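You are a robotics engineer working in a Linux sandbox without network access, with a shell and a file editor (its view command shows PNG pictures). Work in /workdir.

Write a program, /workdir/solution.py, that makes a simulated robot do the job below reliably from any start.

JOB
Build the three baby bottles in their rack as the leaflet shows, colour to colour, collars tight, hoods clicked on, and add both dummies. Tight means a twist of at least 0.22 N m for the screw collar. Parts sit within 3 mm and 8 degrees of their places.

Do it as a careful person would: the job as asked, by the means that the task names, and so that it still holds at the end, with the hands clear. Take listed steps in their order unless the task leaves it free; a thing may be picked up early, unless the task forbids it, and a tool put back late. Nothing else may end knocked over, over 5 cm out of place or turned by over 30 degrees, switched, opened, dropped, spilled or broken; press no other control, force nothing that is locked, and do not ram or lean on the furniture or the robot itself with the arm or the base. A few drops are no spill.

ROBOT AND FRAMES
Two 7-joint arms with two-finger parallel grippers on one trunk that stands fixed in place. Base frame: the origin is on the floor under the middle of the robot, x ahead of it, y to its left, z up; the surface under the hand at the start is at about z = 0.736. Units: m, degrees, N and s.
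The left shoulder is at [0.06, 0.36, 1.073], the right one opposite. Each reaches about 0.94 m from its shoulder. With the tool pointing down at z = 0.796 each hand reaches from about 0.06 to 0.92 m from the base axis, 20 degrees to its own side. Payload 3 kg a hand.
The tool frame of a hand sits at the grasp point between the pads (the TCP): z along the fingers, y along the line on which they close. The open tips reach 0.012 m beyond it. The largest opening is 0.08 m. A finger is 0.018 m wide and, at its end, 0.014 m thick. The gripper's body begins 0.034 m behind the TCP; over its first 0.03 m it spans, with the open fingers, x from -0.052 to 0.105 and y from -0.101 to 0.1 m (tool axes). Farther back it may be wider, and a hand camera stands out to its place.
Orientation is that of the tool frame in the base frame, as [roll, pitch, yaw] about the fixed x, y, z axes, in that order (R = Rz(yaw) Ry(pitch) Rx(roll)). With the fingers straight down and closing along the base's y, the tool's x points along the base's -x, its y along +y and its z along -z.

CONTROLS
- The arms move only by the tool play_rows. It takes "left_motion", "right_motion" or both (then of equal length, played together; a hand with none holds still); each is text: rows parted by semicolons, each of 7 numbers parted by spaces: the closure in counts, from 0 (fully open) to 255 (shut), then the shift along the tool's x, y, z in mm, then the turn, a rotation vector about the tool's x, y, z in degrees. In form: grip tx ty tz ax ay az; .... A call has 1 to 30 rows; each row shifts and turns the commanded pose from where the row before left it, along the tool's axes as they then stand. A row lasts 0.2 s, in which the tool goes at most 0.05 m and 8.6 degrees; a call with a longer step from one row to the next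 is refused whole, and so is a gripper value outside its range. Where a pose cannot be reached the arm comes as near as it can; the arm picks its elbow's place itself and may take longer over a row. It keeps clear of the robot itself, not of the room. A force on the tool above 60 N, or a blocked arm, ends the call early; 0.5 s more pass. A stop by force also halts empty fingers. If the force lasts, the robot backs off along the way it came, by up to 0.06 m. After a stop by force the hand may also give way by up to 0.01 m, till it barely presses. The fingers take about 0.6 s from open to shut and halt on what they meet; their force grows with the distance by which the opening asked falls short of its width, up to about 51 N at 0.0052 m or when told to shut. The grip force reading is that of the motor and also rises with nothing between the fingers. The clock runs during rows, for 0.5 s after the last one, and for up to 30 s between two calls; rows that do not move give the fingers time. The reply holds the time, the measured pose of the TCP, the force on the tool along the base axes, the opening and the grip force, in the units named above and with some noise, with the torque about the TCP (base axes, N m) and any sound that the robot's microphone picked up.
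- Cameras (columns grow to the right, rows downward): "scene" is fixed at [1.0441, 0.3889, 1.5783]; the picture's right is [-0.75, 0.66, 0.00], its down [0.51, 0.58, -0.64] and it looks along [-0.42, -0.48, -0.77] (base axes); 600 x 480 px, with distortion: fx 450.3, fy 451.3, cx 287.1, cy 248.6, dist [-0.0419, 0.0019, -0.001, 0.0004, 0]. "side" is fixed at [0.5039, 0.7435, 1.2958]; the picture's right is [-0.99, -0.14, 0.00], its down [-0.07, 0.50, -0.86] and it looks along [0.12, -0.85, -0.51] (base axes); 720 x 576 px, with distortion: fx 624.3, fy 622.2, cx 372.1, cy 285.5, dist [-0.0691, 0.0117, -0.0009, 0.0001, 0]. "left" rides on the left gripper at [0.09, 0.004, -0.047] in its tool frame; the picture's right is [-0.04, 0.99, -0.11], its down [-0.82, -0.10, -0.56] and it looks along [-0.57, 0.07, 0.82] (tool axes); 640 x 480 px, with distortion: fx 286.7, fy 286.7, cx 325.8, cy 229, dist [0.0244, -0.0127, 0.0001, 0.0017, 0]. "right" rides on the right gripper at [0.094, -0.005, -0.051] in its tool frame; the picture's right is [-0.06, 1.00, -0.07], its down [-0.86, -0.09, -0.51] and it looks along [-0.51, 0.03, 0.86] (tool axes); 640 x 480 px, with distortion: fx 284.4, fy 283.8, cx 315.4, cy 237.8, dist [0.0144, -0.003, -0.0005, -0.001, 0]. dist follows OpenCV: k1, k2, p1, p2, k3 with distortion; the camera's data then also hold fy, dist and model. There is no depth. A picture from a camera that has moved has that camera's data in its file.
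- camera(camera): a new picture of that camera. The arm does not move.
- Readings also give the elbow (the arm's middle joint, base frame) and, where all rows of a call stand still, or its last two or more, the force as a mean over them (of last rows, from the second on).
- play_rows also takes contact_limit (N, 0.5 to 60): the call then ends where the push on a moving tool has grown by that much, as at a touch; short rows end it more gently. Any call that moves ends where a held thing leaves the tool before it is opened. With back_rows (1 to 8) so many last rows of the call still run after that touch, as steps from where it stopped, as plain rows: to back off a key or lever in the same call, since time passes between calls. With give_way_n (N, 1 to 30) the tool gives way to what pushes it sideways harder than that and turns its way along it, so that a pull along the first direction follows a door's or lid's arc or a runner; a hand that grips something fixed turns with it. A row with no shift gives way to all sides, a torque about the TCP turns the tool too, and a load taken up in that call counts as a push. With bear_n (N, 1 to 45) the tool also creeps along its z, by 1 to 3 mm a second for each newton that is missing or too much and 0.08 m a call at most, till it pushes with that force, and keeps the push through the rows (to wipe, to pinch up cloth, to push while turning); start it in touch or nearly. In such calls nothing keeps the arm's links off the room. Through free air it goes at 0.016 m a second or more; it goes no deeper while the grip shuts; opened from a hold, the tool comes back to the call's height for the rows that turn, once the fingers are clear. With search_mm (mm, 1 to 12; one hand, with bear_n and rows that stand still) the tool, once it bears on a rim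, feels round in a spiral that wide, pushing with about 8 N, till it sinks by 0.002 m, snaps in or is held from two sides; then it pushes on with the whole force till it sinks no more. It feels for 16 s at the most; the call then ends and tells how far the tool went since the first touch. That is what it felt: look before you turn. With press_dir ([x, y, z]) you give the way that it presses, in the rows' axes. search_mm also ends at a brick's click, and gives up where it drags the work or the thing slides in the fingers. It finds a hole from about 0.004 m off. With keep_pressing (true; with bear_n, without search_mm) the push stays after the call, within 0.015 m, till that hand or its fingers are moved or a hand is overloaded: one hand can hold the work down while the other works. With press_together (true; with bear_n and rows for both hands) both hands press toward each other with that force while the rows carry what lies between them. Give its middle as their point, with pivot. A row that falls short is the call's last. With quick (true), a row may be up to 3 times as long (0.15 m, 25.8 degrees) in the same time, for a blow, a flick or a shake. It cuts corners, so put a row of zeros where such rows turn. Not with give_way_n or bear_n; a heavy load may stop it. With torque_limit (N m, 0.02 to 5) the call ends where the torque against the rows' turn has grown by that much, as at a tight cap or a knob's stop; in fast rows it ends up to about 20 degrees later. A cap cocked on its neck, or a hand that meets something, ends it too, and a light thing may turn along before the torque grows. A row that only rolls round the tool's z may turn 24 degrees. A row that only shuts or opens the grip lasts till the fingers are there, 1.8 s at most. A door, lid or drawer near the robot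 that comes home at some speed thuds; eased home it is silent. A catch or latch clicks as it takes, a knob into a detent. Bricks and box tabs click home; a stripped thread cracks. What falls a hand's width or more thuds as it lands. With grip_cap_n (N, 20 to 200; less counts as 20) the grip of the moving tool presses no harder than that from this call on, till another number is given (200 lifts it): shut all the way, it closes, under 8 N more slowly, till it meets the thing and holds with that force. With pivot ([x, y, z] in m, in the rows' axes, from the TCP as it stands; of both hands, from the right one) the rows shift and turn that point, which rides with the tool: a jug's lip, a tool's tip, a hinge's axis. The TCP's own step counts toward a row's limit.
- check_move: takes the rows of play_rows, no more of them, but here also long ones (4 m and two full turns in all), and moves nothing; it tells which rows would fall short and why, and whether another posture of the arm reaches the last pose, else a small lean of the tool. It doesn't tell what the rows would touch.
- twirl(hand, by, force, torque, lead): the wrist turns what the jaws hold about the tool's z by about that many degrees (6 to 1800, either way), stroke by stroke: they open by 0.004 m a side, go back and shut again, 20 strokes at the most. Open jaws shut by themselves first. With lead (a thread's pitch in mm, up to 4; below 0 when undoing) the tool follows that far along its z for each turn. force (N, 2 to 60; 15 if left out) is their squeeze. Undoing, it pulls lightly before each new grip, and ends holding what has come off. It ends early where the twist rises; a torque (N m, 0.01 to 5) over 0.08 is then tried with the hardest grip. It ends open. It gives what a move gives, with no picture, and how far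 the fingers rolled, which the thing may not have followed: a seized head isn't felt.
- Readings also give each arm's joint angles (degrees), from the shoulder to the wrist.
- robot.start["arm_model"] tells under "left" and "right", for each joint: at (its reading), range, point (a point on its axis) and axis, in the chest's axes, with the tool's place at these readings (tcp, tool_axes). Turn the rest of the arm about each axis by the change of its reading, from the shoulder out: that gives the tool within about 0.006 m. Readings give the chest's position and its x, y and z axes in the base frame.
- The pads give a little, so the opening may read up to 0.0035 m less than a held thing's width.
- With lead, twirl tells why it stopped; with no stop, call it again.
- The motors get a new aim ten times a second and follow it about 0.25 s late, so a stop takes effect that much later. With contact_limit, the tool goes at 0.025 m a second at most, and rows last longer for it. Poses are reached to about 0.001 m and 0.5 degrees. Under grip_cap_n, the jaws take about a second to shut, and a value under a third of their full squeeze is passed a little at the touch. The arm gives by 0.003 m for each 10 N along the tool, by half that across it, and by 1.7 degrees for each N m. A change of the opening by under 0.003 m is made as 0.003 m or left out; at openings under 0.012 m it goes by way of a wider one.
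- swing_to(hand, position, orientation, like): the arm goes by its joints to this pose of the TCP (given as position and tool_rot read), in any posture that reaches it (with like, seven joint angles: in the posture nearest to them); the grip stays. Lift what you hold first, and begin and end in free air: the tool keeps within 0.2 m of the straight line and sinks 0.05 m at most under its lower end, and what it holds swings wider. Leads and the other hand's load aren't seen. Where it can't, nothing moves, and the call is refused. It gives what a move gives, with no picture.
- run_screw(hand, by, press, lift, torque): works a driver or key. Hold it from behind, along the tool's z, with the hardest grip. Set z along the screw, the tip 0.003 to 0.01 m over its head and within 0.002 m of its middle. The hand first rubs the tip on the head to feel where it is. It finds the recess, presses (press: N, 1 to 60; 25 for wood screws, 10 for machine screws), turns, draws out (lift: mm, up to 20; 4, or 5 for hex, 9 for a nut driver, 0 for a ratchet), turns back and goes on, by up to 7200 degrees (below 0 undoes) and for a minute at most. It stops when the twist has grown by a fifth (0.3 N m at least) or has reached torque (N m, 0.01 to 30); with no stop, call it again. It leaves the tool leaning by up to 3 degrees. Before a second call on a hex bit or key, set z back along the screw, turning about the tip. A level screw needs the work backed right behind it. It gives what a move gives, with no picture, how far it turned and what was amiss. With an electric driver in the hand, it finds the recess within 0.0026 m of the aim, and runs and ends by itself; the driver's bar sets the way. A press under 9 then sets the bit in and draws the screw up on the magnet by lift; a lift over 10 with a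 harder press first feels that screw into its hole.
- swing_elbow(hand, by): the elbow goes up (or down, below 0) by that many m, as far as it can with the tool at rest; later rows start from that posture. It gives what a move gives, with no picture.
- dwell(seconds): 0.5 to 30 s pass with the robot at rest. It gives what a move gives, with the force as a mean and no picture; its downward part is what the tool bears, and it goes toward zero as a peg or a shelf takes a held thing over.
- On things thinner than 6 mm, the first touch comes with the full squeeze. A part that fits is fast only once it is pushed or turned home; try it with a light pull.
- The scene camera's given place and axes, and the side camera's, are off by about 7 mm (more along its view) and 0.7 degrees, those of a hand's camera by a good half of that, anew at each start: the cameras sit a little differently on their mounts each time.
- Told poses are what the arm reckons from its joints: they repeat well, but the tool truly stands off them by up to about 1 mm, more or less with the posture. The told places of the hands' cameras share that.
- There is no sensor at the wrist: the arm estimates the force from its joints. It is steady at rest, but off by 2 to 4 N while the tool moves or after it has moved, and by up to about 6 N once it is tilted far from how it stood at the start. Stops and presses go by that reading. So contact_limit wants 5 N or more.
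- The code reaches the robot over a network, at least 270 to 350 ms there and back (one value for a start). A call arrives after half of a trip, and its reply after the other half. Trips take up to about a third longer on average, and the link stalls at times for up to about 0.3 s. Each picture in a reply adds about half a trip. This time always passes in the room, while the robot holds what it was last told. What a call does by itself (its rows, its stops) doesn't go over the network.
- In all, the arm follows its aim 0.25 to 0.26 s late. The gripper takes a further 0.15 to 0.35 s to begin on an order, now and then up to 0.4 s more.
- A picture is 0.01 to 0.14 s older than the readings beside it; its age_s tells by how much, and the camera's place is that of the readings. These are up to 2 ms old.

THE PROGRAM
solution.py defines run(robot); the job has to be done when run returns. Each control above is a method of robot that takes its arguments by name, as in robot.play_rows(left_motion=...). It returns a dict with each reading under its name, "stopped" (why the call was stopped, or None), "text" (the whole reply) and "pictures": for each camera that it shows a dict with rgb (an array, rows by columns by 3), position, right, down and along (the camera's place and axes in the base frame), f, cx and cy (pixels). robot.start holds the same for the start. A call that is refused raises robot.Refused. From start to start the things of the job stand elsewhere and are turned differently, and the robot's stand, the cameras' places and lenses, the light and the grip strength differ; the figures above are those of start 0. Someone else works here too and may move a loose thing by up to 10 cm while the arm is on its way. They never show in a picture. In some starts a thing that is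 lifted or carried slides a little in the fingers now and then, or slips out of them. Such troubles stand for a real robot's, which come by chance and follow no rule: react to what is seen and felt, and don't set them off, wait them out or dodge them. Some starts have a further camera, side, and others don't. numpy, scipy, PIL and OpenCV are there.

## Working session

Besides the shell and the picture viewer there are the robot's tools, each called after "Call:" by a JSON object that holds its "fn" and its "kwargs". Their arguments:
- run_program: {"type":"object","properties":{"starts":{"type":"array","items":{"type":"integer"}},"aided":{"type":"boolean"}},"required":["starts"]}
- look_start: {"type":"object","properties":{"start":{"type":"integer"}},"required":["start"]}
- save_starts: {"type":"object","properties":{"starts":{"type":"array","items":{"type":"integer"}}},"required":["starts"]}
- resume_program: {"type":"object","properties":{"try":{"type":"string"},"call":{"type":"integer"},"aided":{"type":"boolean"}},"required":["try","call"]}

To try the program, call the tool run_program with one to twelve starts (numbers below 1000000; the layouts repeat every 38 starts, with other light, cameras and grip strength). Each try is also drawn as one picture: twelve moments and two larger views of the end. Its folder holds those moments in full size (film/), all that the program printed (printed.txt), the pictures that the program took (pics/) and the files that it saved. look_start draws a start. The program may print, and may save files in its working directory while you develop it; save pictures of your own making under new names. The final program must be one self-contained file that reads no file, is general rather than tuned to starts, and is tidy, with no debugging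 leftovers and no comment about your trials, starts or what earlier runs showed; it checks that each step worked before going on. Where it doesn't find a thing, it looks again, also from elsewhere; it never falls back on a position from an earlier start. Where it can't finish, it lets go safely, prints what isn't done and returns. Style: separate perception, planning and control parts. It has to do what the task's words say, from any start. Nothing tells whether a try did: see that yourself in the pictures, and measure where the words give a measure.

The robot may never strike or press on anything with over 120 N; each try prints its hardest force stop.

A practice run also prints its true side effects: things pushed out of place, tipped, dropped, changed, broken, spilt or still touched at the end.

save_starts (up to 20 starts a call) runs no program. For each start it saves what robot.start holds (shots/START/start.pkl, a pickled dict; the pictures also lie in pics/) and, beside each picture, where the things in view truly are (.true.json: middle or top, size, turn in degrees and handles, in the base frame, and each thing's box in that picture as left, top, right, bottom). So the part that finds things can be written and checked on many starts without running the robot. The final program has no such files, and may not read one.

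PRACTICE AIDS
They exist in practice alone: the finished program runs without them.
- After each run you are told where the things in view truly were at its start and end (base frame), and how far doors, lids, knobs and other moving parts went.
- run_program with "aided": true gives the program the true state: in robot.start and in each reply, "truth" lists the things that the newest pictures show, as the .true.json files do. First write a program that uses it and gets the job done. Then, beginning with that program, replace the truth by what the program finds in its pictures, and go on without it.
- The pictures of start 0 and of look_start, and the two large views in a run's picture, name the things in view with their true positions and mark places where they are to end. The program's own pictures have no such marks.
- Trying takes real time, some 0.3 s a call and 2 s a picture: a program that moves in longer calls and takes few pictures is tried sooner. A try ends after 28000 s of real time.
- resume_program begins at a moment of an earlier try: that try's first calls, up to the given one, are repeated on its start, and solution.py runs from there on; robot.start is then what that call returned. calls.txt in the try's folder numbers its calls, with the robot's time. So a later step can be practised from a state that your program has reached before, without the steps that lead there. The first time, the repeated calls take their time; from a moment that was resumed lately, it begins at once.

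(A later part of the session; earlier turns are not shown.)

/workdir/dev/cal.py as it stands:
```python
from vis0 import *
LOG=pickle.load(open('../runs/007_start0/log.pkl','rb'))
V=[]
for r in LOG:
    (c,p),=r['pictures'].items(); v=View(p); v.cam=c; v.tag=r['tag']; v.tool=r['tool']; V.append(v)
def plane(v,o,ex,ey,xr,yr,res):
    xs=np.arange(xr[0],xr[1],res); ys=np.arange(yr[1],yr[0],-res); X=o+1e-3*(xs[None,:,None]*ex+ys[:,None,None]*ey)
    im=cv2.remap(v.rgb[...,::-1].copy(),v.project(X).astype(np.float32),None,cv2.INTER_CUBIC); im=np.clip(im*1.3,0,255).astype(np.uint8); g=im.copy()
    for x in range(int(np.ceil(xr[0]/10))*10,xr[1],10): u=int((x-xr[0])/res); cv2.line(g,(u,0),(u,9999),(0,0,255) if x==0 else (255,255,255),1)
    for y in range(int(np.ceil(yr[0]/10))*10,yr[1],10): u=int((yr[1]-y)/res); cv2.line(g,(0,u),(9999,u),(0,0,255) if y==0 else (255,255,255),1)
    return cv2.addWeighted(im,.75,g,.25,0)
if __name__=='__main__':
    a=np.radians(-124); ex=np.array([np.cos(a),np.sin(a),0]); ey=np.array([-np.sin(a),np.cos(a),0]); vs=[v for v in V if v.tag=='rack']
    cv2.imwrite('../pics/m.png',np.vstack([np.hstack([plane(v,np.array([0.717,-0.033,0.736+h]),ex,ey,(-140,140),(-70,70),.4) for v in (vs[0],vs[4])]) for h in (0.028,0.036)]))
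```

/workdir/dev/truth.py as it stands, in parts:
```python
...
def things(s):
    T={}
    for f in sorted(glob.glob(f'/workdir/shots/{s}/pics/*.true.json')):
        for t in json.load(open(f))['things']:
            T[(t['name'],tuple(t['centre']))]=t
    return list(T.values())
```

View /workdir/pics/m.png

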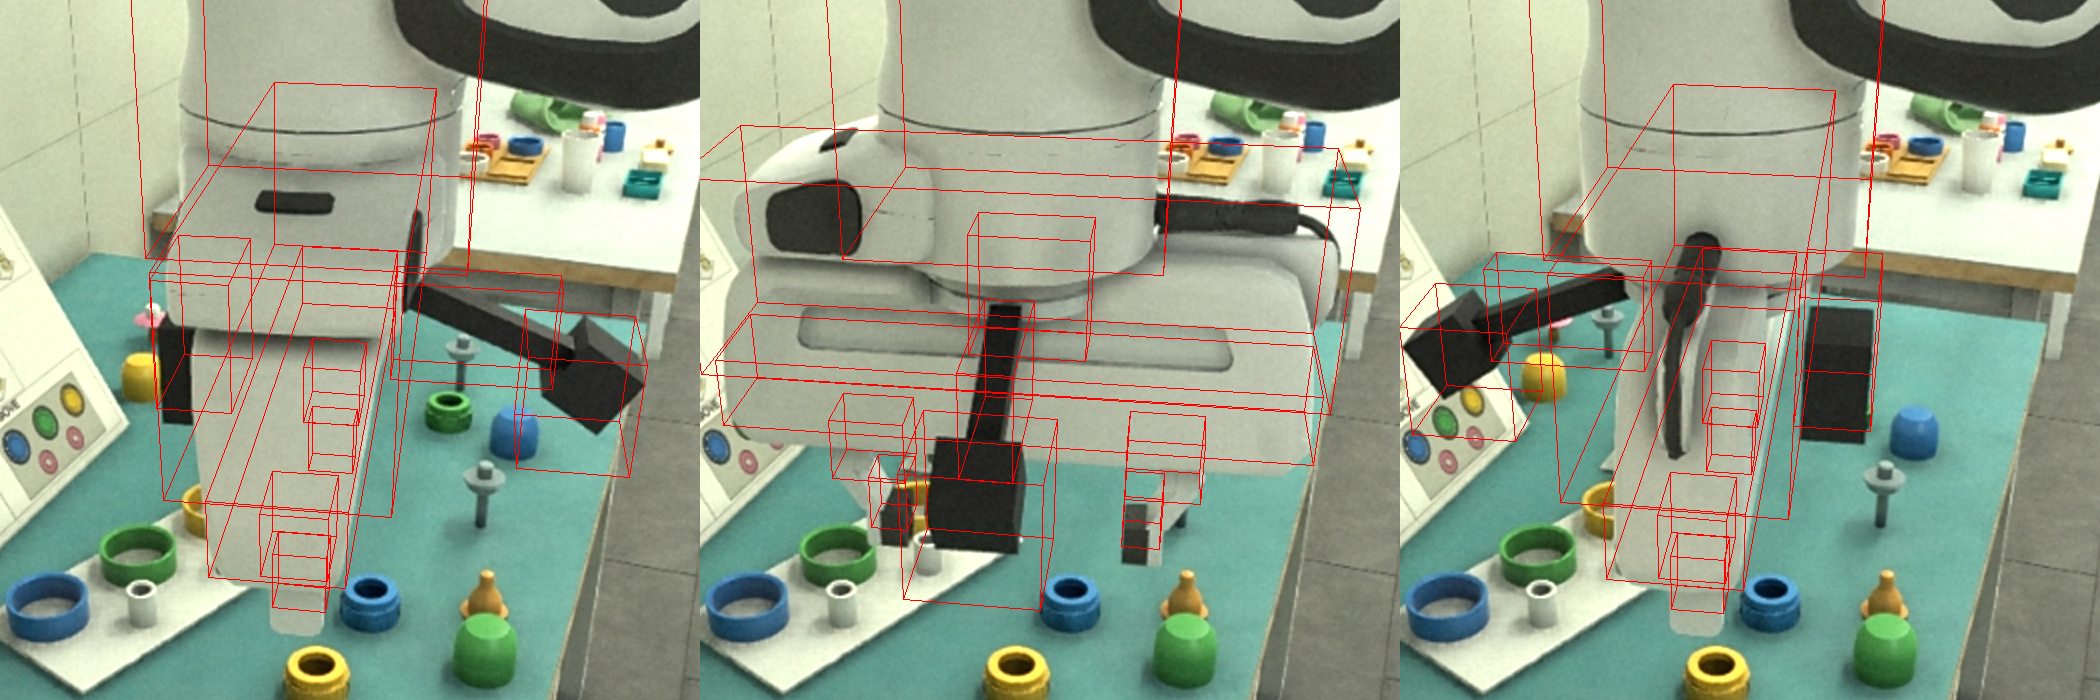

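```bash
cd /workdir && ls . dev runs && cat dev/base0.py dev/h.py
```

```text
.:
dev
pics
runs
shots
solution.py
start0

dev:
base0.py
cal.py
cal0.npy
cal2.py
e1.py
e2.py
e3.py
e4.py
e5.py
e6.py
fallen.py
h.py
handm.py
leaf.py
mont.py
ortho.py
prof.py
prof2.py
s2.py
survey.py
tri.py
truth.py
vis0.py

runs:
002_start1
004_start0
005_start0
007_start0
008_start0
009_start0
010_start0
011_start0
012_start0
013_start0
014_start0
import numpy as np, pickle, time
from scipy.spatial.transform import Rotation as Rot
DOWN=np.diag([-1.,1.,-1.])
def down(yaw=0,pitch=0):
    return Rot.from_euler('z',yaw,degrees=True).as_matrix()@Rot.from_euler('y',-pitch,degrees=True).as_matrix()@DOWN
class Arm:
    def __init__(s,robot,side):
        s.robot=robot; s.side=side; s.grip=0; s.upd(robot.start); s.cp,s.cR=s.p.copy(),s.R.copy()
    def upd(s,r):
        ex=[l for l in r['text'].split('\n') if not l.startswith(('left_','right_','time_s','chest','left joints','right joints','stops so far','stopped in'))]
        if ex: print('   >>',s.side,ex)
        s.r=r; s.p=np.array(r[s.side+'_position']); s.R=Rot.from_euler('xyz',r[s.side+'_tool_rot'],degrees=True).as_matrix()
        s.f=np.array(r[s.side+'_force']); s.gap=r[s.side+'_finger_gap']; s.q=np.array(r[s.side+'_joint angles'])
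    def rows(s,rows,**k):
        r=s.robot.play_rows(**{s.side+'_motion':'; '.join(' '.join('%.3f'%v for v in x) for x in rows)},**k); s.upd(r); return r
    def sync(s): s.cp,s.cR=s.p.copy(),s.R.copy()
    def go(s,p,R=None,step=0.045,**k):
        p=np.array(p,float); R=s.cR if R is None else R
        rv=Rot.from_matrix(s.cR.T@R).as_rotvec(degrees=True)
        n=int(max(1,np.ceil(np.linalg.norm(p-s.cp)/step),np.ceil(np.linalg.norm(rv)/8.3)))
        rows=[];Rc=s.cR
        for i in range(n):
            rows.append([s.grip,*(Rc.T@(p-s.cp)/n*1000),*(rv/n)]); Rc=Rc@Rot.from_rotvec(rv/n,degrees=True).as_matrix()
        for i in range(0,n,30):
            r=s.rows(rows[i:i+30],**k)
            if r['stopped']: print('STOP',r['stopped'][:90]); s.sync(); return r
        s.cp,s.cR=p,R
        return r
    def setgrip(s,g,n=1,**k):
        s.grip=g; return s.rows([[g,0,0,0,0,0,0]]*n,**k)
    def show(s,tag=''):
        print(tag,'t',s.r['time_s'],'p',s.p,'err',np.round((s.p-s.cp)*1000,1),'rerr',np.round(Rot.from_matrix(s.cR.T@s.R).as_rotvec(degrees=True),1),'f',s.f,'tq',s.r[s.side+'_ft_torque'],'gap',s.gap,'gf',s.r[s.side+'_grasp_force'])
    def pic(s):
        r=s.robot.camera(camera=s.side); r["tool"]=(s.side,s.p,s.R); LOG.append(r); return r
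LOG=[]
Z=0.7365
def G(gap): return round(255*(1-gap/80))
def tr(A,c=(0.734,-0.044)):
    print('      ',[(t['name'].split()[1],t['centre'],t['tilt'],t['yaw']) for t in A.r['truth'] if abs(t['centre'][0]-c[0])<.04 and abs(t['centre'][1]-c[1])<.04 and t['name'].split()[1] in ('rack','bottle','collar','hood')])
def pick(A,xy,h,Q,w,cap=25):
    A.grip=G(min(80,w+16)); A.go([*xy,Z+0.22],Q); A.go([*xy,Z+h+0.03],Q); A.go([*xy,Z+h],Q,step=0.01); A.setgrip(255,grip_cap_n=cap); A.show('grip'); A.go([*xy,Z+0.22],Q,step=0.03); A.pic()
def place(A,xy,h,Q,w,above):
    A.go([*xy,max(A.cp[2],Z+h+above)],Q); A.go([*xy,Z+h+above],Q); A.pic(); A.go([*xy,Z+h-0.004],Q,step=0.003,contact_limit=6); A.show('down'); A.pic()
def rel(A,w):
    A.setgrip(G(w+12)); A.go(A.cp+[0,0,0.06],step=0.02); A.pic()
def st(A,tag,c=(0.734,-0.044)):
    T={t['name'].split()[1]:t for t in A.r['truth'] if abs(t['centre'][0]-c[0])<.04 and abs(t['centre'][1]-c[1])<.04}
    print(tag,'z%.1f'%(A.p[2]*1e3),'f',A.f,'tz',A.r[A.side+'_ft_torque'][2],'hand %.1f'%A.r[A.side+'_tool_rot'][2],'b',T['bottle']['yaw'],'c',T['collar']['yaw'],'rel',(T['bottle']['yaw']-T['collar']['yaw'])%360,'rack',A.r['truth'][0]['yaw'],'S' if A.r['stopped'] else '')
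```

```bash
cd /workdir && cat dev/vis0.py dev/cal2.py dev/truth.py dev/mont.py
```

```text
import numpy as np, cv2, pickle
from scipy.spatial.transform import Rotation as Rot
class View:
    def __init__(s,pic,corr=None):
        s.rgb=pic['rgb']; s.f=np.array([pic['f'],pic.get('fy',pic['f'])]); s.c=np.array([pic['cx'],pic['cy']]); s.k=np.array(pic.get('dist',np.zeros(5)))
        s.C0=np.array(pic['position']); u,_,vt=np.linalg.svd(np.array([pic['right'],pic['down'],pic['along']])); s.A0=u@vt
        s.f0,s.c0=s.f,s.c
        s.set(np.zeros(9) if corr is None else corr); s.img=cv2.GaussianBlur(s.rgb.astype(np.float32),(0,0),0.7)
    def set(s,x):
        s.C=s.C0+s.A0.T@x[:3]*1e-3; s.A=cv2.Rodrigues(np.radians(x[3:6]))[0]@s.A0
        if len(x)>6: s.f=s.f0*(1+x[6]*.01); s.c=s.c0+x[7:9]
    def project(s,X):
        c=(X-s.C)@s.A.T; z=np.maximum(c[...,2],1e-3); x=c[...,0]/z; y=c[...,1]/z; r2=np.minimum(x*x+y*y,2.5); k=s.k
        d=1+r2*(k[0]+r2*k[1])
        return np.stack([x*d+2*k[2]*x*y+k[3]*(r2+2*x*x),y*d+k[2]*(r2+2*y*y)+2*k[3]*x*y],-1)*s.f+s.c
def blocked(prof,P,C):
    D=C-P; r0,z0=prof[:-1].T; dr,dz=np.diff(prof,axis=0).T; dz=np.where(abs(dz)<1e-3,1e-3,dz); m=dr/dz
    a0=r0+m*(P[:,2:]-z0); a1=m*D[:,2:]
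    A=(D[:,:2]**2).sum(1)[:,None]-a1*a1; B=(P[:,:2]*D[:,:2]).sum(1)[:,None]-a0*a1; Cc=(P[:,:2]**2).sum(1)[:,None]-a0*a0
    disc=B*B-A*Cc; sq=np.sqrt(np.maximum(disc,0)); hit=np.zeros(len(P),bool); L=np.linalg.norm(D,axis=1)[:,None]
    for sg in (-1,1):
        t=(-B+sg*sq)/A; u=(P[:,2:]+t*D[:,2:]-z0)/dz
        hit|=((disc>0)&(t*L>0.5)&(t<1)&(u>=0)&(u<=1)).any(1)
    return hit
def samples(prof,C,step=2.0,sharp=35):
    # returns (index float, phi, is_line)
    rho=np.hypot(*C[:2]); p0=np.arctan2(C[1],C[0]); d=np.diff(prof,axis=0); L=np.linalg.norm(d,axis=1); n=np.c_[d[:,1],-d[:,0]]/L[:,None]; out=[]
    for i in range(1,len(prof)-1):
        r,z=prof[i]; k=max(8,int(2*np.pi*r/step)); ph=(np.arange(k)+.5)*2*np.pi/k
        f=[n[j,0]*(rho*np.cos(ph)-r)+n[j,1]*(C[2]-z)>0 for j in (i-1,i)]
        ok=(f[0]|f[1]) if n[i-1]@n[i]<np.cos(np.radians(sharp)) else f[0]^f[1]
        out+=[(i,p+p0,0) for p in ph[ok]]
    for j in range(len(d)):
        if abs(n[j,0])<.05: continue
        c=(prof[j,0]-n[j,1]*(C[2]-prof[j,1])/n[j,0])/rho
        if abs(c)<1:
            k=max(1,round(L[j]/step)); out+=[(j+(t+.5)/k,p0+sg*np.arccos(c),1) for t in range(k) for sg in (-1,1)]
    S=np.array(out); P,T=points(prof,S)
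    return S[~blocked(prof,P,C)]
def points(prof,S):
    i=S[:,0].astype(int); d=prof[i+1]-prof[i]; q=prof[i]+(S[:,0]-i)[:,None]*d; c,s=np.cos(S[:,1]),np.sin(S[:,1])
    T=np.where(S[:,2:]>0,np.c_[d[:,0]*c,d[:,0]*s,d[:,1]]/np.linalg.norm(d,axis=1)[:,None],np.c_[-s,c,0*c])
    return np.c_[q[:,0]*c,q[:,0]*s,q[:,1]],T
def search(v,X,T,sig):
    uv=v.project(X); t=v.project(X+T*1e-4)-uv; t/=np.linalg.norm(t,axis=1)[:,None]+1e-12; n=np.c_[t[:,1],-t[:,0]]
    o=np.arange(-np.ceil(2*sig+1.5),np.ceil(2*sig+1.5)+.1,.5); I=0
    for a in (-1,0,1):
        g=(uv[:,None]+o[None,:,None]*n[:,None]+a*t[:,None]).astype(np.float32); I=I+cv2.remap(v.img,g,None,cv2.INTER_CUBIC,borderMode=cv2.BORDER_REPLICATE)/3
    G=np.linalg.norm(I[:,2:]-I[:,:-2],axis=2); o=o[2:-2]; m=G[:,1:-1]
    pk=(m>=G[:,:-2])&(m>G[:,2:]); sc=pk*m/(m+8)*np.exp(-o**2/2/sig**2); j=sc.argmax(1); i=np.arange(len(j))
    a,b,c=G[i,j],G[i,j+1],G[i,j+2]; off=o[j]+.25*(a-c)/np.minimum(a-2*b+c,-1e-6)
    h,w=v.rgb.shape[:2]; ok=(uv[:,0]>3)&(uv[:,0]<w-4)&(uv[:,1]>3)&(uv[:,1]<h-4)&(sc[i,j]>0)
    return uv+np.clip(off,-20,20)[:,None]*n,n,ok*b*b/(b*b+36)
from cal import *
import sys
np.set_printoptions(precision=2,suppress=True,linewidth=200)
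names='x y z yaw sp ry ro ri rh px py po pi ph L W T'.split()
g0=np.array([717,-33,741,-124,88,20,30,26,23,44,-35,10.5,7,30.5,127.3,60.7,5.])
def parts(g):
    x,y,z,yaw,sp,ry,ro,ri,rh,px,py,po,pi,ph,L,W,T=g; R=Rot.from_euler('z',yaw,degrees=True).as_matrix(); o=np.array([x,y,z])
    ring=np.array([[ro+3,0],[ro,0],[ro,rh],[ri,rh],[ri,0],[0,0]]); post=np.array([[po+3,0],[po,0],[po,ph],[pi,ph],[pi,0],[0,0]])
    return [(o+R@[k*sp,ry,0],ring) for k in (-1,0,1)]+[(o+R@[k*px,py,0],post) for k in (-1,1)],o,R
def plate(g,C):
    P,o,R=parts(g); L,W,T=g[-3:]; c=R.T@(C*1e3-o); X=[];Tn=[]
    for ax,sg in [(0,1),(0,-1),(1,1),(1,-1)]:
        h=(L,W); t=np.linspace(-.95,.95,40); p=np.zeros((40,3)); p[:,ax]=sg*h[ax]; p[:,1-ax]=t*h[1-ax]; p[:,2]=-T if c[ax]*sg>h[ax] else 0
        X.append(p); Tn.append(np.tile(np.eye(3)[1-ax],(40,1)))
    return (np.vstack(X)@R.T+o)*1e-3,np.vstack(Tn)@R.T
def geo(g,v,S):
    P=parts(g)[0]; X=[];T=[]
    for (o,pr),s in zip(P,S): a,b=points(pr,s); X.append((a+o)*1e-3); T.append(b)
    a,b=plate(g,v.C0); return np.vstack(X+[a]),np.vstack(T+[b])
vs=[v for v in V if v.tag=='rack']
NI=int(sys.argv[1])
x=np.r_[g0,np.zeros(18),np.zeros(3)]; x0=x.copy(); sd=np.r_[np.full(len(g0),5.),([4,4,4,.5,.5,.5]+([2,5,5] if NI else [1e-3]*3))*2,1,1,1]
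def setx(x):
    for v in V: v.set(x[17:26] if v.cam=='left' else x[26:35]); v.C=v.C+(x[35:38]*1e-3 if v.cam=='left' else 0)
for sig in [6,6,4,4,3,2,2,1.5,1,1,1]:
    setx(x); D=[]
    for v in vs:
        S=[samples(pr,v.C*1e3-o,3) for o,pr in parts(x[:17])[0]]; X,T=geo(x[:17],v,S); D.append((v,S,*search(v,X,T,sig)))
    def res(x):
        setx(x); return np.concatenate([((v.project(geo(x[:17],v,S)[0])-t)*n).sum(1) for v,S,t,n,w in D])
    w0=np.concatenate([d[-1] for d in D]); r0=res(x); J=np.array([(res(x+e*.01)-r0)/.01 for e in np.eye(len(x))]).T; dx=0*x
    for it in range(5):
        r=r0+J@dx; w=w0/(1+(r/(sig*.5))**2); dx=np.linalg.solve(J.T@(J*w[:,None])+np.diag(10/sd**2),-J.T@(w*r0)-10*(x-x0)/sd**2)
    if sig>3: dx[4:17]*=0.3
    x=x+dx
print(np.median(abs(r[w0>.5])),dict(zip(names,x[:17].round(2).tolist()))); print(x[17:26],x[26:35],x[35:])
np.save('cal0.npy',x); setx(x)
ims=[]
for v,S,t,n,w in [D[i] for i in (0,4,8,10)]:
    uv=v.project(geo(x[:17],v,S)[0]); im=cv2.resize(v.rgb[...,::-1],None,fx=3,fy=3,interpolation=cv2.INTER_CUBIC)
    for p in uv: cv2.circle(im,tuple(((p+.5)*3*16-8).astype(int)),12,(0,0,255),-1,cv2.LINE_AA,4)
    ims.append(im[450:1000,550:1350])
cv2.imwrite('../pics/m.png',np.vstack([np.hstack(ims[:2]),np.hstack(ims[2:])]))
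for v,S,t,n,w in D:
    r=((v.project(geo(x[:17],v,S)[0])-t)*n).sum(1); ww=w/(1+(r/.5)**2); print(v.cam,np.linalg.solve(n.T@(n*ww[:,None]),n.T@(ww*r)),end='; ')
import pickle, json, glob, numpy as np
def things(s):
    T={}
    for f in sorted(glob.glob(f'/workdir/shots/{s}/pics/*.true.json')):
        for t in json.load(open(f))['things']:
            T[(t['name'],tuple(t['centre']))]=t
    return list(T.values())
import sys, cv2, numpy as np
# usage: mont.py out cols scale flip(0/1) crop(x0,y0,x1,y1 or -) files...
out,cols,sc,flip,crop=sys.argv[1],int(sys.argv[2]),float(sys.argv[3]),int(sys.argv[4]),sys.argv[5]
ims=[]
for f in sys.argv[6:]:
    im=cv2.imread(f)
    if crop!='-':
        x0,y0,x1,y1=map(int,crop.split(',')); im=im[y0:y1,x0:x1]
    if flip: im=im[::-1,::-1]
    im=cv2.resize(im,None,fx=sc,fy=sc,interpolation=cv2.INTER_CUBIC if sc>1 else cv2.INTER_AREA)
    if ims: im=cv2.resize(im,ims[0].shape[1::-1])
    cv2.putText(im,f.split('/')[-1][:-4],(3,14),0,0.5,(0,255,255),1); ims.append(im)
while len(ims)%cols: ims.append(ims[0]*0)
cv2.imwrite(out,np.vstack([np.hstack(ims[i:i+cols]) for i in range(0,len(ims),cols)]))
```

View /workdir/start0/pics/000_scene.png

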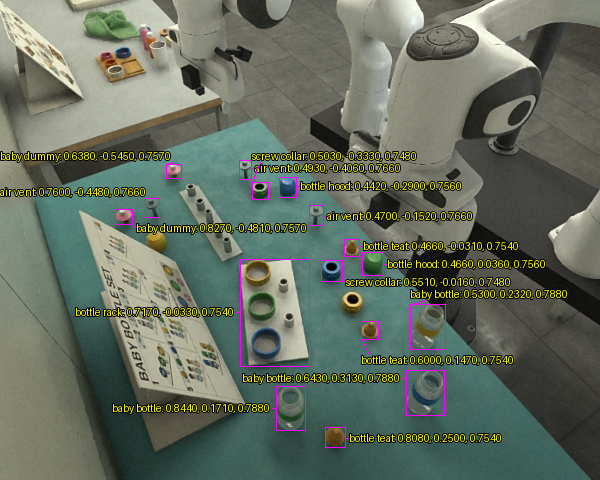

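```bash
cd /workdir && cat dev/e6.py && python3 -c "
import pickle,numpy as np
np.set_printoptions(precision=4,suppress=True,linewidth=200)
s=pickle.load(open('shots/0/start.pkl','rb'))
print({k:(v if k not in('pictures','text','arm_model') else '..') for k,v in s.items()})
print(s['arm_model'])
print({k:v for k,v in s['pictures']['left'].items() if k!='rgb'})
"; cat shots/0/pics/*scene*.true.json | head -c 2500
```

```text
def settle(A,p,Q=None):
    for i in range(3):
        A.go(p,Q); e=A.p-np.array(p); A.sync()
        if np.linalg.norm(e)<0.001: break
        print('   settle',np.round(e*1e3,1))
def run(robot):
    R=Arm(robot,'right'); gr=np.array([0.7355,-0.0440]); t0=time.time()
    R.setgrip(G(54)); R.sync(); R.go(R.cp+[0,0,0.015]); R.sync()
    R.go([*gr,0.8585],down(30)); R.go(R.cp,down(120))
    for F,lat in ((20,0),(30,0),(40,0),(20,7),(30,10),(40,13)):
        settle(R,[*gr,0.8585],R.cR)
        R.setgrip(255,grip_cap_n=200); f0=R.f.copy()
        R.rows([[255,0,0,0,0,0,0]]*5,bear_n=F)
        for i in range(3):
            d=R.f-f0+np.array([.9,.42,0])*lat; d[2]=0; R.rows([[255,*(R.R.T@d*0.25),0,0,0],[255,0,0,0,0,0,0]],bear_n=F)
        st(R,'bear')
        R.rows([[255,0,0,0,0,0,5]]*4,bear_n=F); st(R,(F,lat))
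        R.rows([[255,0,0,0,0,0,2]]*4,bear_n=F); st(R,(F,lat))
        R.setgrip(G(54)); R.sync(); st(R,'open'); R.go(R.cp+[0,0,F*.0007]); print(np.round((R.p-R.cp)*1e3,1)); R.sync()
    R.go(R.cp+[0,0,.08]); R.go(R.cp,down(20)); R.sync()
    pick(R,[0.465,0.036],0.020,down(20),45)
    place(R,gr,0.020+0.117,down(20),45,0.045); tr(R)
    for F in (10,20,30,40):
        R.rows([[255,0,0,0,0,0,0]]*6,bear_n=F,grip_cap_n=200); R.show(F); tr(R)
    print(time.time()-t0)
{'stopped': None, 'text': '..', 'time_s': 0.0, 'left_position': [0.6209, 0.1544, 1.0823], 'left_tool_rot': [180.0, 0.1, 180.0], 'left_force': [0.0, 0.0, 0.0], 'left_ft_torque': [0.0, 0.0, 0.0], 'left_finger_gap': 0.08, 'left_grasp_force': 0.0, 'left_joint angles': [16.4, 8.0, 3.9, 106.6, -0.6, 65.3, 20.6], 'left_elbow': [0.179, 0.319, 1.374], 'right_position': [0.5878, -0.3673, 1.0453], 'right_tool_rot': [-180.0, 0.0, -179.9], 'right_force': [0.0, 0.0, 0.0], 'right_ft_torque': [0.0, 0.0, 0.0], 'right_finger_gap': 0.08, 'right_grasp_force': 0.0, 'right_joint angles': [-0.6, -1.8, -0.2, 124.7, 0.0, 57.2, -0.9], 'right_elbow': [0.1331, -0.361, 1.3911], 'chest position': [0.0001, 0.0001, 1.073], 'chest axes': [[1.0, 0.0002, 0.0], [-0.0002, 1.0, 0.0], [0.0, 0.0, 1.0]], 'pictures': '..', 'arm_model': '..'}
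{'left': {'at': [16.4, 8.04, 3.95, 106.6, -0.63, 65.32, 20.58], 'range': [[-164.0, 164.0], [-99.0, 99.0], [-164.0, 164.0], [6.0, 174.0], [-164.0, 164.0], [-33.0, 179.0], [-209.0, 119.0]], 'point': [[0.06, 0.36, 0.0], [0.06, 0.36, 0.0], [0.1024, 0.3475, 0.3129], [0.179, 0.3191, 0.3014], [0.5383, 0.1852, 0.2164], [0.5383, 0.1852, 0.2164], [0.6208, 0.1543, 0.1095]], 'axis': [[0.0, 0.0, -1.0], [0.2823, 0.9593, 0.0], [-0.1342, 0.0395, -0.9902], [0.3471, 0.9378, -0.0096], [-0.8511, 0.3193, 0.4167], [0.3513, 0.9362, 0.0003], [-0.0011, 0.0001, 1.0]], 'slides': [False, False, False, False, False, False, False], 'tcp': [0.6209, 0.1543, 0.0095], 'tool_axes': [[-1.0, -0.0003, -0.0011], [-0.0003, 1.0, -0.0001], [0.0011, -0.0001, -1.0]]}, 'right': {'at': [-0.61, -1.78, -0.2, 124.66, -0.02, 57.17, -0.89], 'range': [[-164.0, 164.0], [-99.0, 99.0], [-164.0, 164.0], [6.0, 174.0], [-164.0, 164.0], [-33.0, 179.0], [-209.0, 119.0]], 'point': [[0.06, -0.36, 0.0], [0.06, -0.36, 0.0], [0.0502, -0.3599, 0.3158], [0.1326, -0.3611, 0.3184], [0.4999, -0.3662, 0.1793], [0.4999, -0.3662, 0.1793], [0.5878, -0.3675, 0.0722]], 'axis': [[0.0, 0.0, 1.0], [0.0106, 0.9999, 0.0], [-0.0311, 0.0003, 0.9995], [0.0142, 0.9999, 0.0001], [0.8398, -0.0118, -0.5428], [0.014, 0.9999, -0.0001], [-0.0008, -0.0001, -1.0]], 'slides': [False, False, False, False, False, False, False], 'tcp': [0.5877, -0.3675, -0.0278], 'tool_axes': [[-1.0, -0.0015, 0.0008], [-0.0015, 1.0, -0.0001], [-0.0008, -0.0001, -1.0]]}}
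{'position': array([0.5315, 0.1586, 1.1297]), 'right': array([0.0402, 0.9929, 0.1117]), 'down': array([ 0.8205, -0.0966,  0.5635]), 'along': array([ 0.5703,  0.0691, -0.8186]), 'f': 286.7, 'cx': 325.8, 'cy': 229.0, 'fy': 286.7, 'dist': array([ 0.0244, -0.0127,  0.0001,  0.0017,  0.    ]), 'model': 'radial', 'age_s': 0.077}
{"time_s": 0.0, "things": [{"name": "bottle rack", "centre": [0.717, -0.033, 0.754], "size": [0.255, 0.121, 0.036], "yaw": -124.0, "tilt": 0, "foot_top_z": [0.736, 0.771], "box": [240, 259, 309, 366]}, {"name": "baby bottle", "centre": [0.643, 0.313, 0.788], "size": [0.05, 0.05, 0.106], "yaw": -97.0, "tilt": 0, "foot_top_z": [0.736, 0.841], "box": [406, 370, 444, 415]}, {"name": "air vent", "centre": [0.76, -0.448, 0.766], "size": [0.034, 0.033, 0.061], "yaw": -80.0, "tilt": 0, "foot_top_z": [0.736, 0.796], "box": [145, 198, 159, 217]}, {"name": "bottle teat", "centre": [0.808, 0.25, 0.754], "size": [0.035, 0.033, 0.037], "yaw": -89.0, "tilt": 0, "foot_top_z": [0.736, 0.773], "box": [325, 427, 345, 447]}, {"name": "baby bottle", "centre": [0.844, 0.171, 0.788], "size": [0.05, 0.05, 0.106], "yaw": -22.0, "tilt": 0, "foot_top_z": [0.736, 0.841], "box": [276, 386, 305, 430]}, {"name": "air vent", "centre": [0.47, -0.152, 0.766], "size": [0.034, 0.033, 0.061], "yaw": 136.0, "tilt": 0, "foot_top_z": [0.736, 0.796], "box": [309, 205, 323, 225]}, {"name": "bottle teat", "centre": [0.6, 0.147, 0.754], "size": [0.035, 0.033, 0.037], "yaw": -129.0, "tilt": 0, "foot_top_z": [0.736, 0.773], "box": [361, 321, 378, 339]}, {"name": "baby bottle", "centre": [0.53, 0.232, 0.788], "size": [0.05, 0.05, 0.106], "yaw": -140.0, "tilt": 0, "foot_top_z": [0.736, 0.841], "box": [410, 304, 445, 349]}, {"name": "air vent", "centre": [0.493, -0.406, 0.766], "size": [0.034, 0.033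, 0.061], "yaw": -17.0, "tilt": 0, "foot_top_z": [0.736, 0.796], "box": [239, 160, 251, 179]}, {"name": "bottle teat", "centre": [0.466, -0.031, 0.754], "size": [0.035, 0.033, 0.037], "yaw": 137.0, "tilt": 0, "foot_top_z": [0.736, 0.773], "box": [344, 239, 359, 256]}, {"name": "baby dummy", "centre": [0.827, -0.481, 0.757], "size": [0.041, 0.04, 0.043], "yaw": -109.0, "tilt": 0, "foot_top_z": [0.736, 0.778], "box": [115, 209, 132, 224]}, {"name": "baby dummy", "centre": [0.638, -0.545, 0.757], "size": [0.041, 0.04, 0.043], "yaw": 145.0, "tilt": 0, "foot_top_z": [0.736, 0.778], "box": [166, 164, 181, 178]}, {"name": "screw collar", "centre": [0.551, -0.016, 0.748], "size": [0.044, 0.044, 0.025], "yaw": -108.0, "tilt": 0, "foot_top_z": [0.736, 0.76], "box": [321, 260, 342, 281]}, {"name": "bottle hood", "centre": [0.442, -0.29, 0.756], "size": [0.044, 0.044, 0.04], "yaw": -34.0, "tilt": 0, "foot_top_z": [0.736, 0.775], "box": [279, 177, 296, 197]}, {"name": "screw collar", "centre": [0.503, -0.333, 0.748], "size
```

```bash
cd /workdir/dev && cat > st.py <<'E'
from truth import *
np.set_printoptions(precision=2,suppress=True,linewidth=200)
for s in range(38):
    S=pickle.load(open(f'../shots/{s}/start.pkl','rb')); T=things(s)
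    r=[t for t in T if 'rack' in t['name']][0]; k=r['size'][0]/.255; a=np.radians(r['yaw']); R=np.array([[np.cos(a),-np.sin(a)],[np.sin(a),np.cos(a)]])
    rings=np.array(r['centre'][:2])+k*np.array([[-.09,.021],[0,.021],[.09,.021]])@R.T
    sh=np.array([[.06,.36],[.06,-.36]]); d=np.linalg.norm(rings[:,None]-sh,axis=2)
    print(s,'k%.2f'%k,np.array(S['left_position']),np.array(S['right_position']),'rack',np.array(r['centre'][:2]),'L',d[:,0],'R',d[:,1])
E
python3 st.py
```

```text
0 k1.00 [0.62 0.15 1.08] [ 0.59 -0.37  1.05] rack [ 0.72 -0.03] L [0.8  0.79 0.79] R [0.82 0.74 0.67]
1 k0.99 [0.47 0.26 1.  ] [ 0.61 -0.26  1.04] rack [0.54 0.14] L [0.52 0.55 0.59] R [0.77 0.71 0.65]
2 k1.06 [ 0.63 -0.02  1.  ] [ 0.41 -0.42  1.05] rack [ 0.6  -0.13] L [0.7  0.75 0.8 ] R [0.66 0.61 0.56]
3 k0.96 [0.51 0.14 1.04] [ 0.6  -0.28  1.06] rack [0.7  0.05] L [0.72 0.73 0.75] R [0.84 0.78 0.72]
4 k1.02 [0.52 0.26 0.98] [ 0.53 -0.2   1.08] rack [0.66 0.03] L [0.66 0.7  0.76] R [0.79 0.74 0.7 ]
5 k0.94 [0.55 0.26 1.04] [ 0.59 -0.18  1.  ] rack [0.59 0.13] L [0.66 0.59 0.52] R [0.78 0.71 0.64]
6 k0.95 [0.6  0.21 0.99] [ 0.54 -0.31  0.99] rack [ 0.62 -0.1 ] L [0.77 0.71 0.67] R [0.57 0.6  0.65]
7 k1.02 [0.55 0.3  1.02] [ 0.55 -0.19  1.04] rack [0.61 0.07] L [0.6  0.64 0.68] R [0.77 0.71 0.66]
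8 k1.01 [0.53 0.17 0.98] [ 0.48 -0.25  1.04] rack [0.52 0.01] L [0.48 0.57 0.66] R [0.57 0.61 0.65]
9 k0.94 [0.48 0.21 1.02] [ 0.59 -0.26  1.08] rack [0.6  0.05] L [0.61 0.64 0.68] R [0.75 0.69 0.64]
10 k0.94 [0.58 0.02 1.07] [ 0.48 -0.35  1.04] rack [ 0.59 -0.12] L [0.69 0.74 0.78] R [0.65 0.6  0.56]
11 k1.09 [0.52 0.22 1.09] [ 0.51 -0.24  1.01] rack [0.61 0.01] L [0.61 0.67 0.74] R [0.73 0.69 0.66]
12 k0.94 [0.57 0.28 1.01] [ 0.49 -0.16  1.05] rack [0.54 0.1 ] L [0.53 0.57 0.61] R [0.74 0.68 0.63]
13 k1.00 [ 0.6  -0.04  1.07] [ 0.42 -0.5   1.01] rack [ 0.57 -0.14] L [0.66 0.73 0.8 ] R [0.6  0.57 0.56]
14 k0.97 [0.65 0.16 1.  ] [ 0.47 -0.31  1.  ] rack [ 0.59 -0.03] L [0.65 0.68 0.72] R [0.71 0.64 0.59]
15 k0.99 [0.63 0.01 0.98] [ 0.49 -0.48  1.04] rack [ 0.58 -0.13] L [0.69 0.73 0.78] R [0.64 0.58 0.54]
16 k1.04 [0.58 0.23 1.  ] [ 0.52 -0.19  1.02] rack [0.56 0.14] L [0.48 0.53 0.59] R [0.63 0.72 0.81]
17 k0.95 [0.54 0.36 1.07] [ 0.49 -0.17  1.06] rack [0.59 0.18] L [0.6  0.58 0.58] R [0.85 0.77 0.69]
18 k1.00 [0.48 0.04 1.03] [ 0.45 -0.38  1.08] rack [ 0.57 -0.02] L [0.73 0.64 0.56] R [0.65 0.6  0.56]
19 k1.07 [0.48 0.06 1.  ] [ 0.53 -0.46  1.01] rack [ 0.64 -0.11] L [0.72 0.77 0.82] R [0.71 0.65 0.61]
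20 k1.05 [0.52 0.28 1.02] [ 0.64 -0.23  1.06] rack [0.79 0.13] L [0.8  0.75 0.7 ] R [0.83 0.86 0.9 ]
21 k0.96 [0.5  0.16 1.08] [ 0.55 -0.3   0.99] rack [0.69 0.07] L [0.65 0.71 0.77] R [0.8  0.78 0.77]
22 k1.02 [0.39 0.42 1.06] [0.62 0.02 1.03] rack [0.47 0.2 ] L [0.34 0.43 0.52] R [0.67 0.71 0.76]
23 k1.00 [0.58 0.26 1.09] [ 0.56 -0.16  1.  ] rack [0.63 0.07] L [0.61 0.66 0.72] R [0.78 0.73 0.7 ]
24 k1.02 [0.43 0.35 1.06] [ 0.48 -0.06  1.  ] rack [0.58 0.26] L [0.44 0.52 0.6 ] R [0.75 0.82 0.9 ]
25 k0.98 [0.53 0.38 1.  ] [ 0.68 -0.15  1.05] rack [0.59 0.28] L [0.63 0.55 0.46] R [0.89 0.82 0.75]
26 k0.99 [ 0.48 -0.03  1.08] [ 0.51 -0.45  1.  ] rack [ 0.64 -0.08] L [0.71 0.75 0.8 ] R [0.71 0.66 0.62]
27 k0.95 [ 0.48 -0.04  1.02] [ 0.48 -0.41  1.05] rack [ 0.56 -0.05] L [0.71 0.64 0.57] R [0.55 0.57 0.6 ]
28 k1.01 [0.41 0.35 1.01] [ 0.6  -0.04  1.03] rack [0.58 0.27] L [0.53 0.55 0.58] R [0.89 0.83 0.77]
29 k1.08 [0.41 0.05 1.07] [ 0.49 -0.45  1.  ] rack [ 0.6  -0.13] L [0.71 0.75 0.81] R [0.67 0.61 0.56]
30 k0.99 [0.64 0.24 0.98] [ 0.59 -0.31  1.08] rack [0.73 0.04] L [0.69 0.72 0.76] R [0.68 0.77 0.86]
31 k1.07 [0.6  0.16 1.06] [ 0.56 -0.34  1.06] rack [0.72 0.03] L [0.82 0.73 0.64] R [0.78 0.75 0.73]
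32 k1.07 [0.43 0.47 0.98] [0.48 0.05 1.03] rack [0.48 0.28] L [0.42 0.45 0.49] R [0.85 0.78 0.72]
33 k1.00 [0.53 0.26 1.  ] [ 0.48 -0.19  1.03] rack [0.5  0.04] L [0.47 0.53 0.6 ] R [0.54 0.61 0.69]
34 k0.97 [0.58 0.32 1.02] [ 0.61 -0.24  1.06] rack [0.56 0.12] L [0.64 0.56 0.48] R [0.75 0.68 0.62]
35 k0.97 [0.37 0.36 1.07] [ 0.41 -0.03  1.06] rack [0.58 0.26] L [0.55 0.51 0.49] R [0.74 0.79 0.86]
36 k1.06 [0.55 0.24 0.98] [ 0.63 -0.16  1.08] rack [0.69 0.08] L [0.78 0.7  0.62] R [0.84 0.76 0.67]
37 k1.05 [0.5  0.29 1.03] [ 0.5  -0.18  1.02] rack [0.73 0.14] L [0.71 0.68 0.67] R [0.76 0.82 0.89]
```

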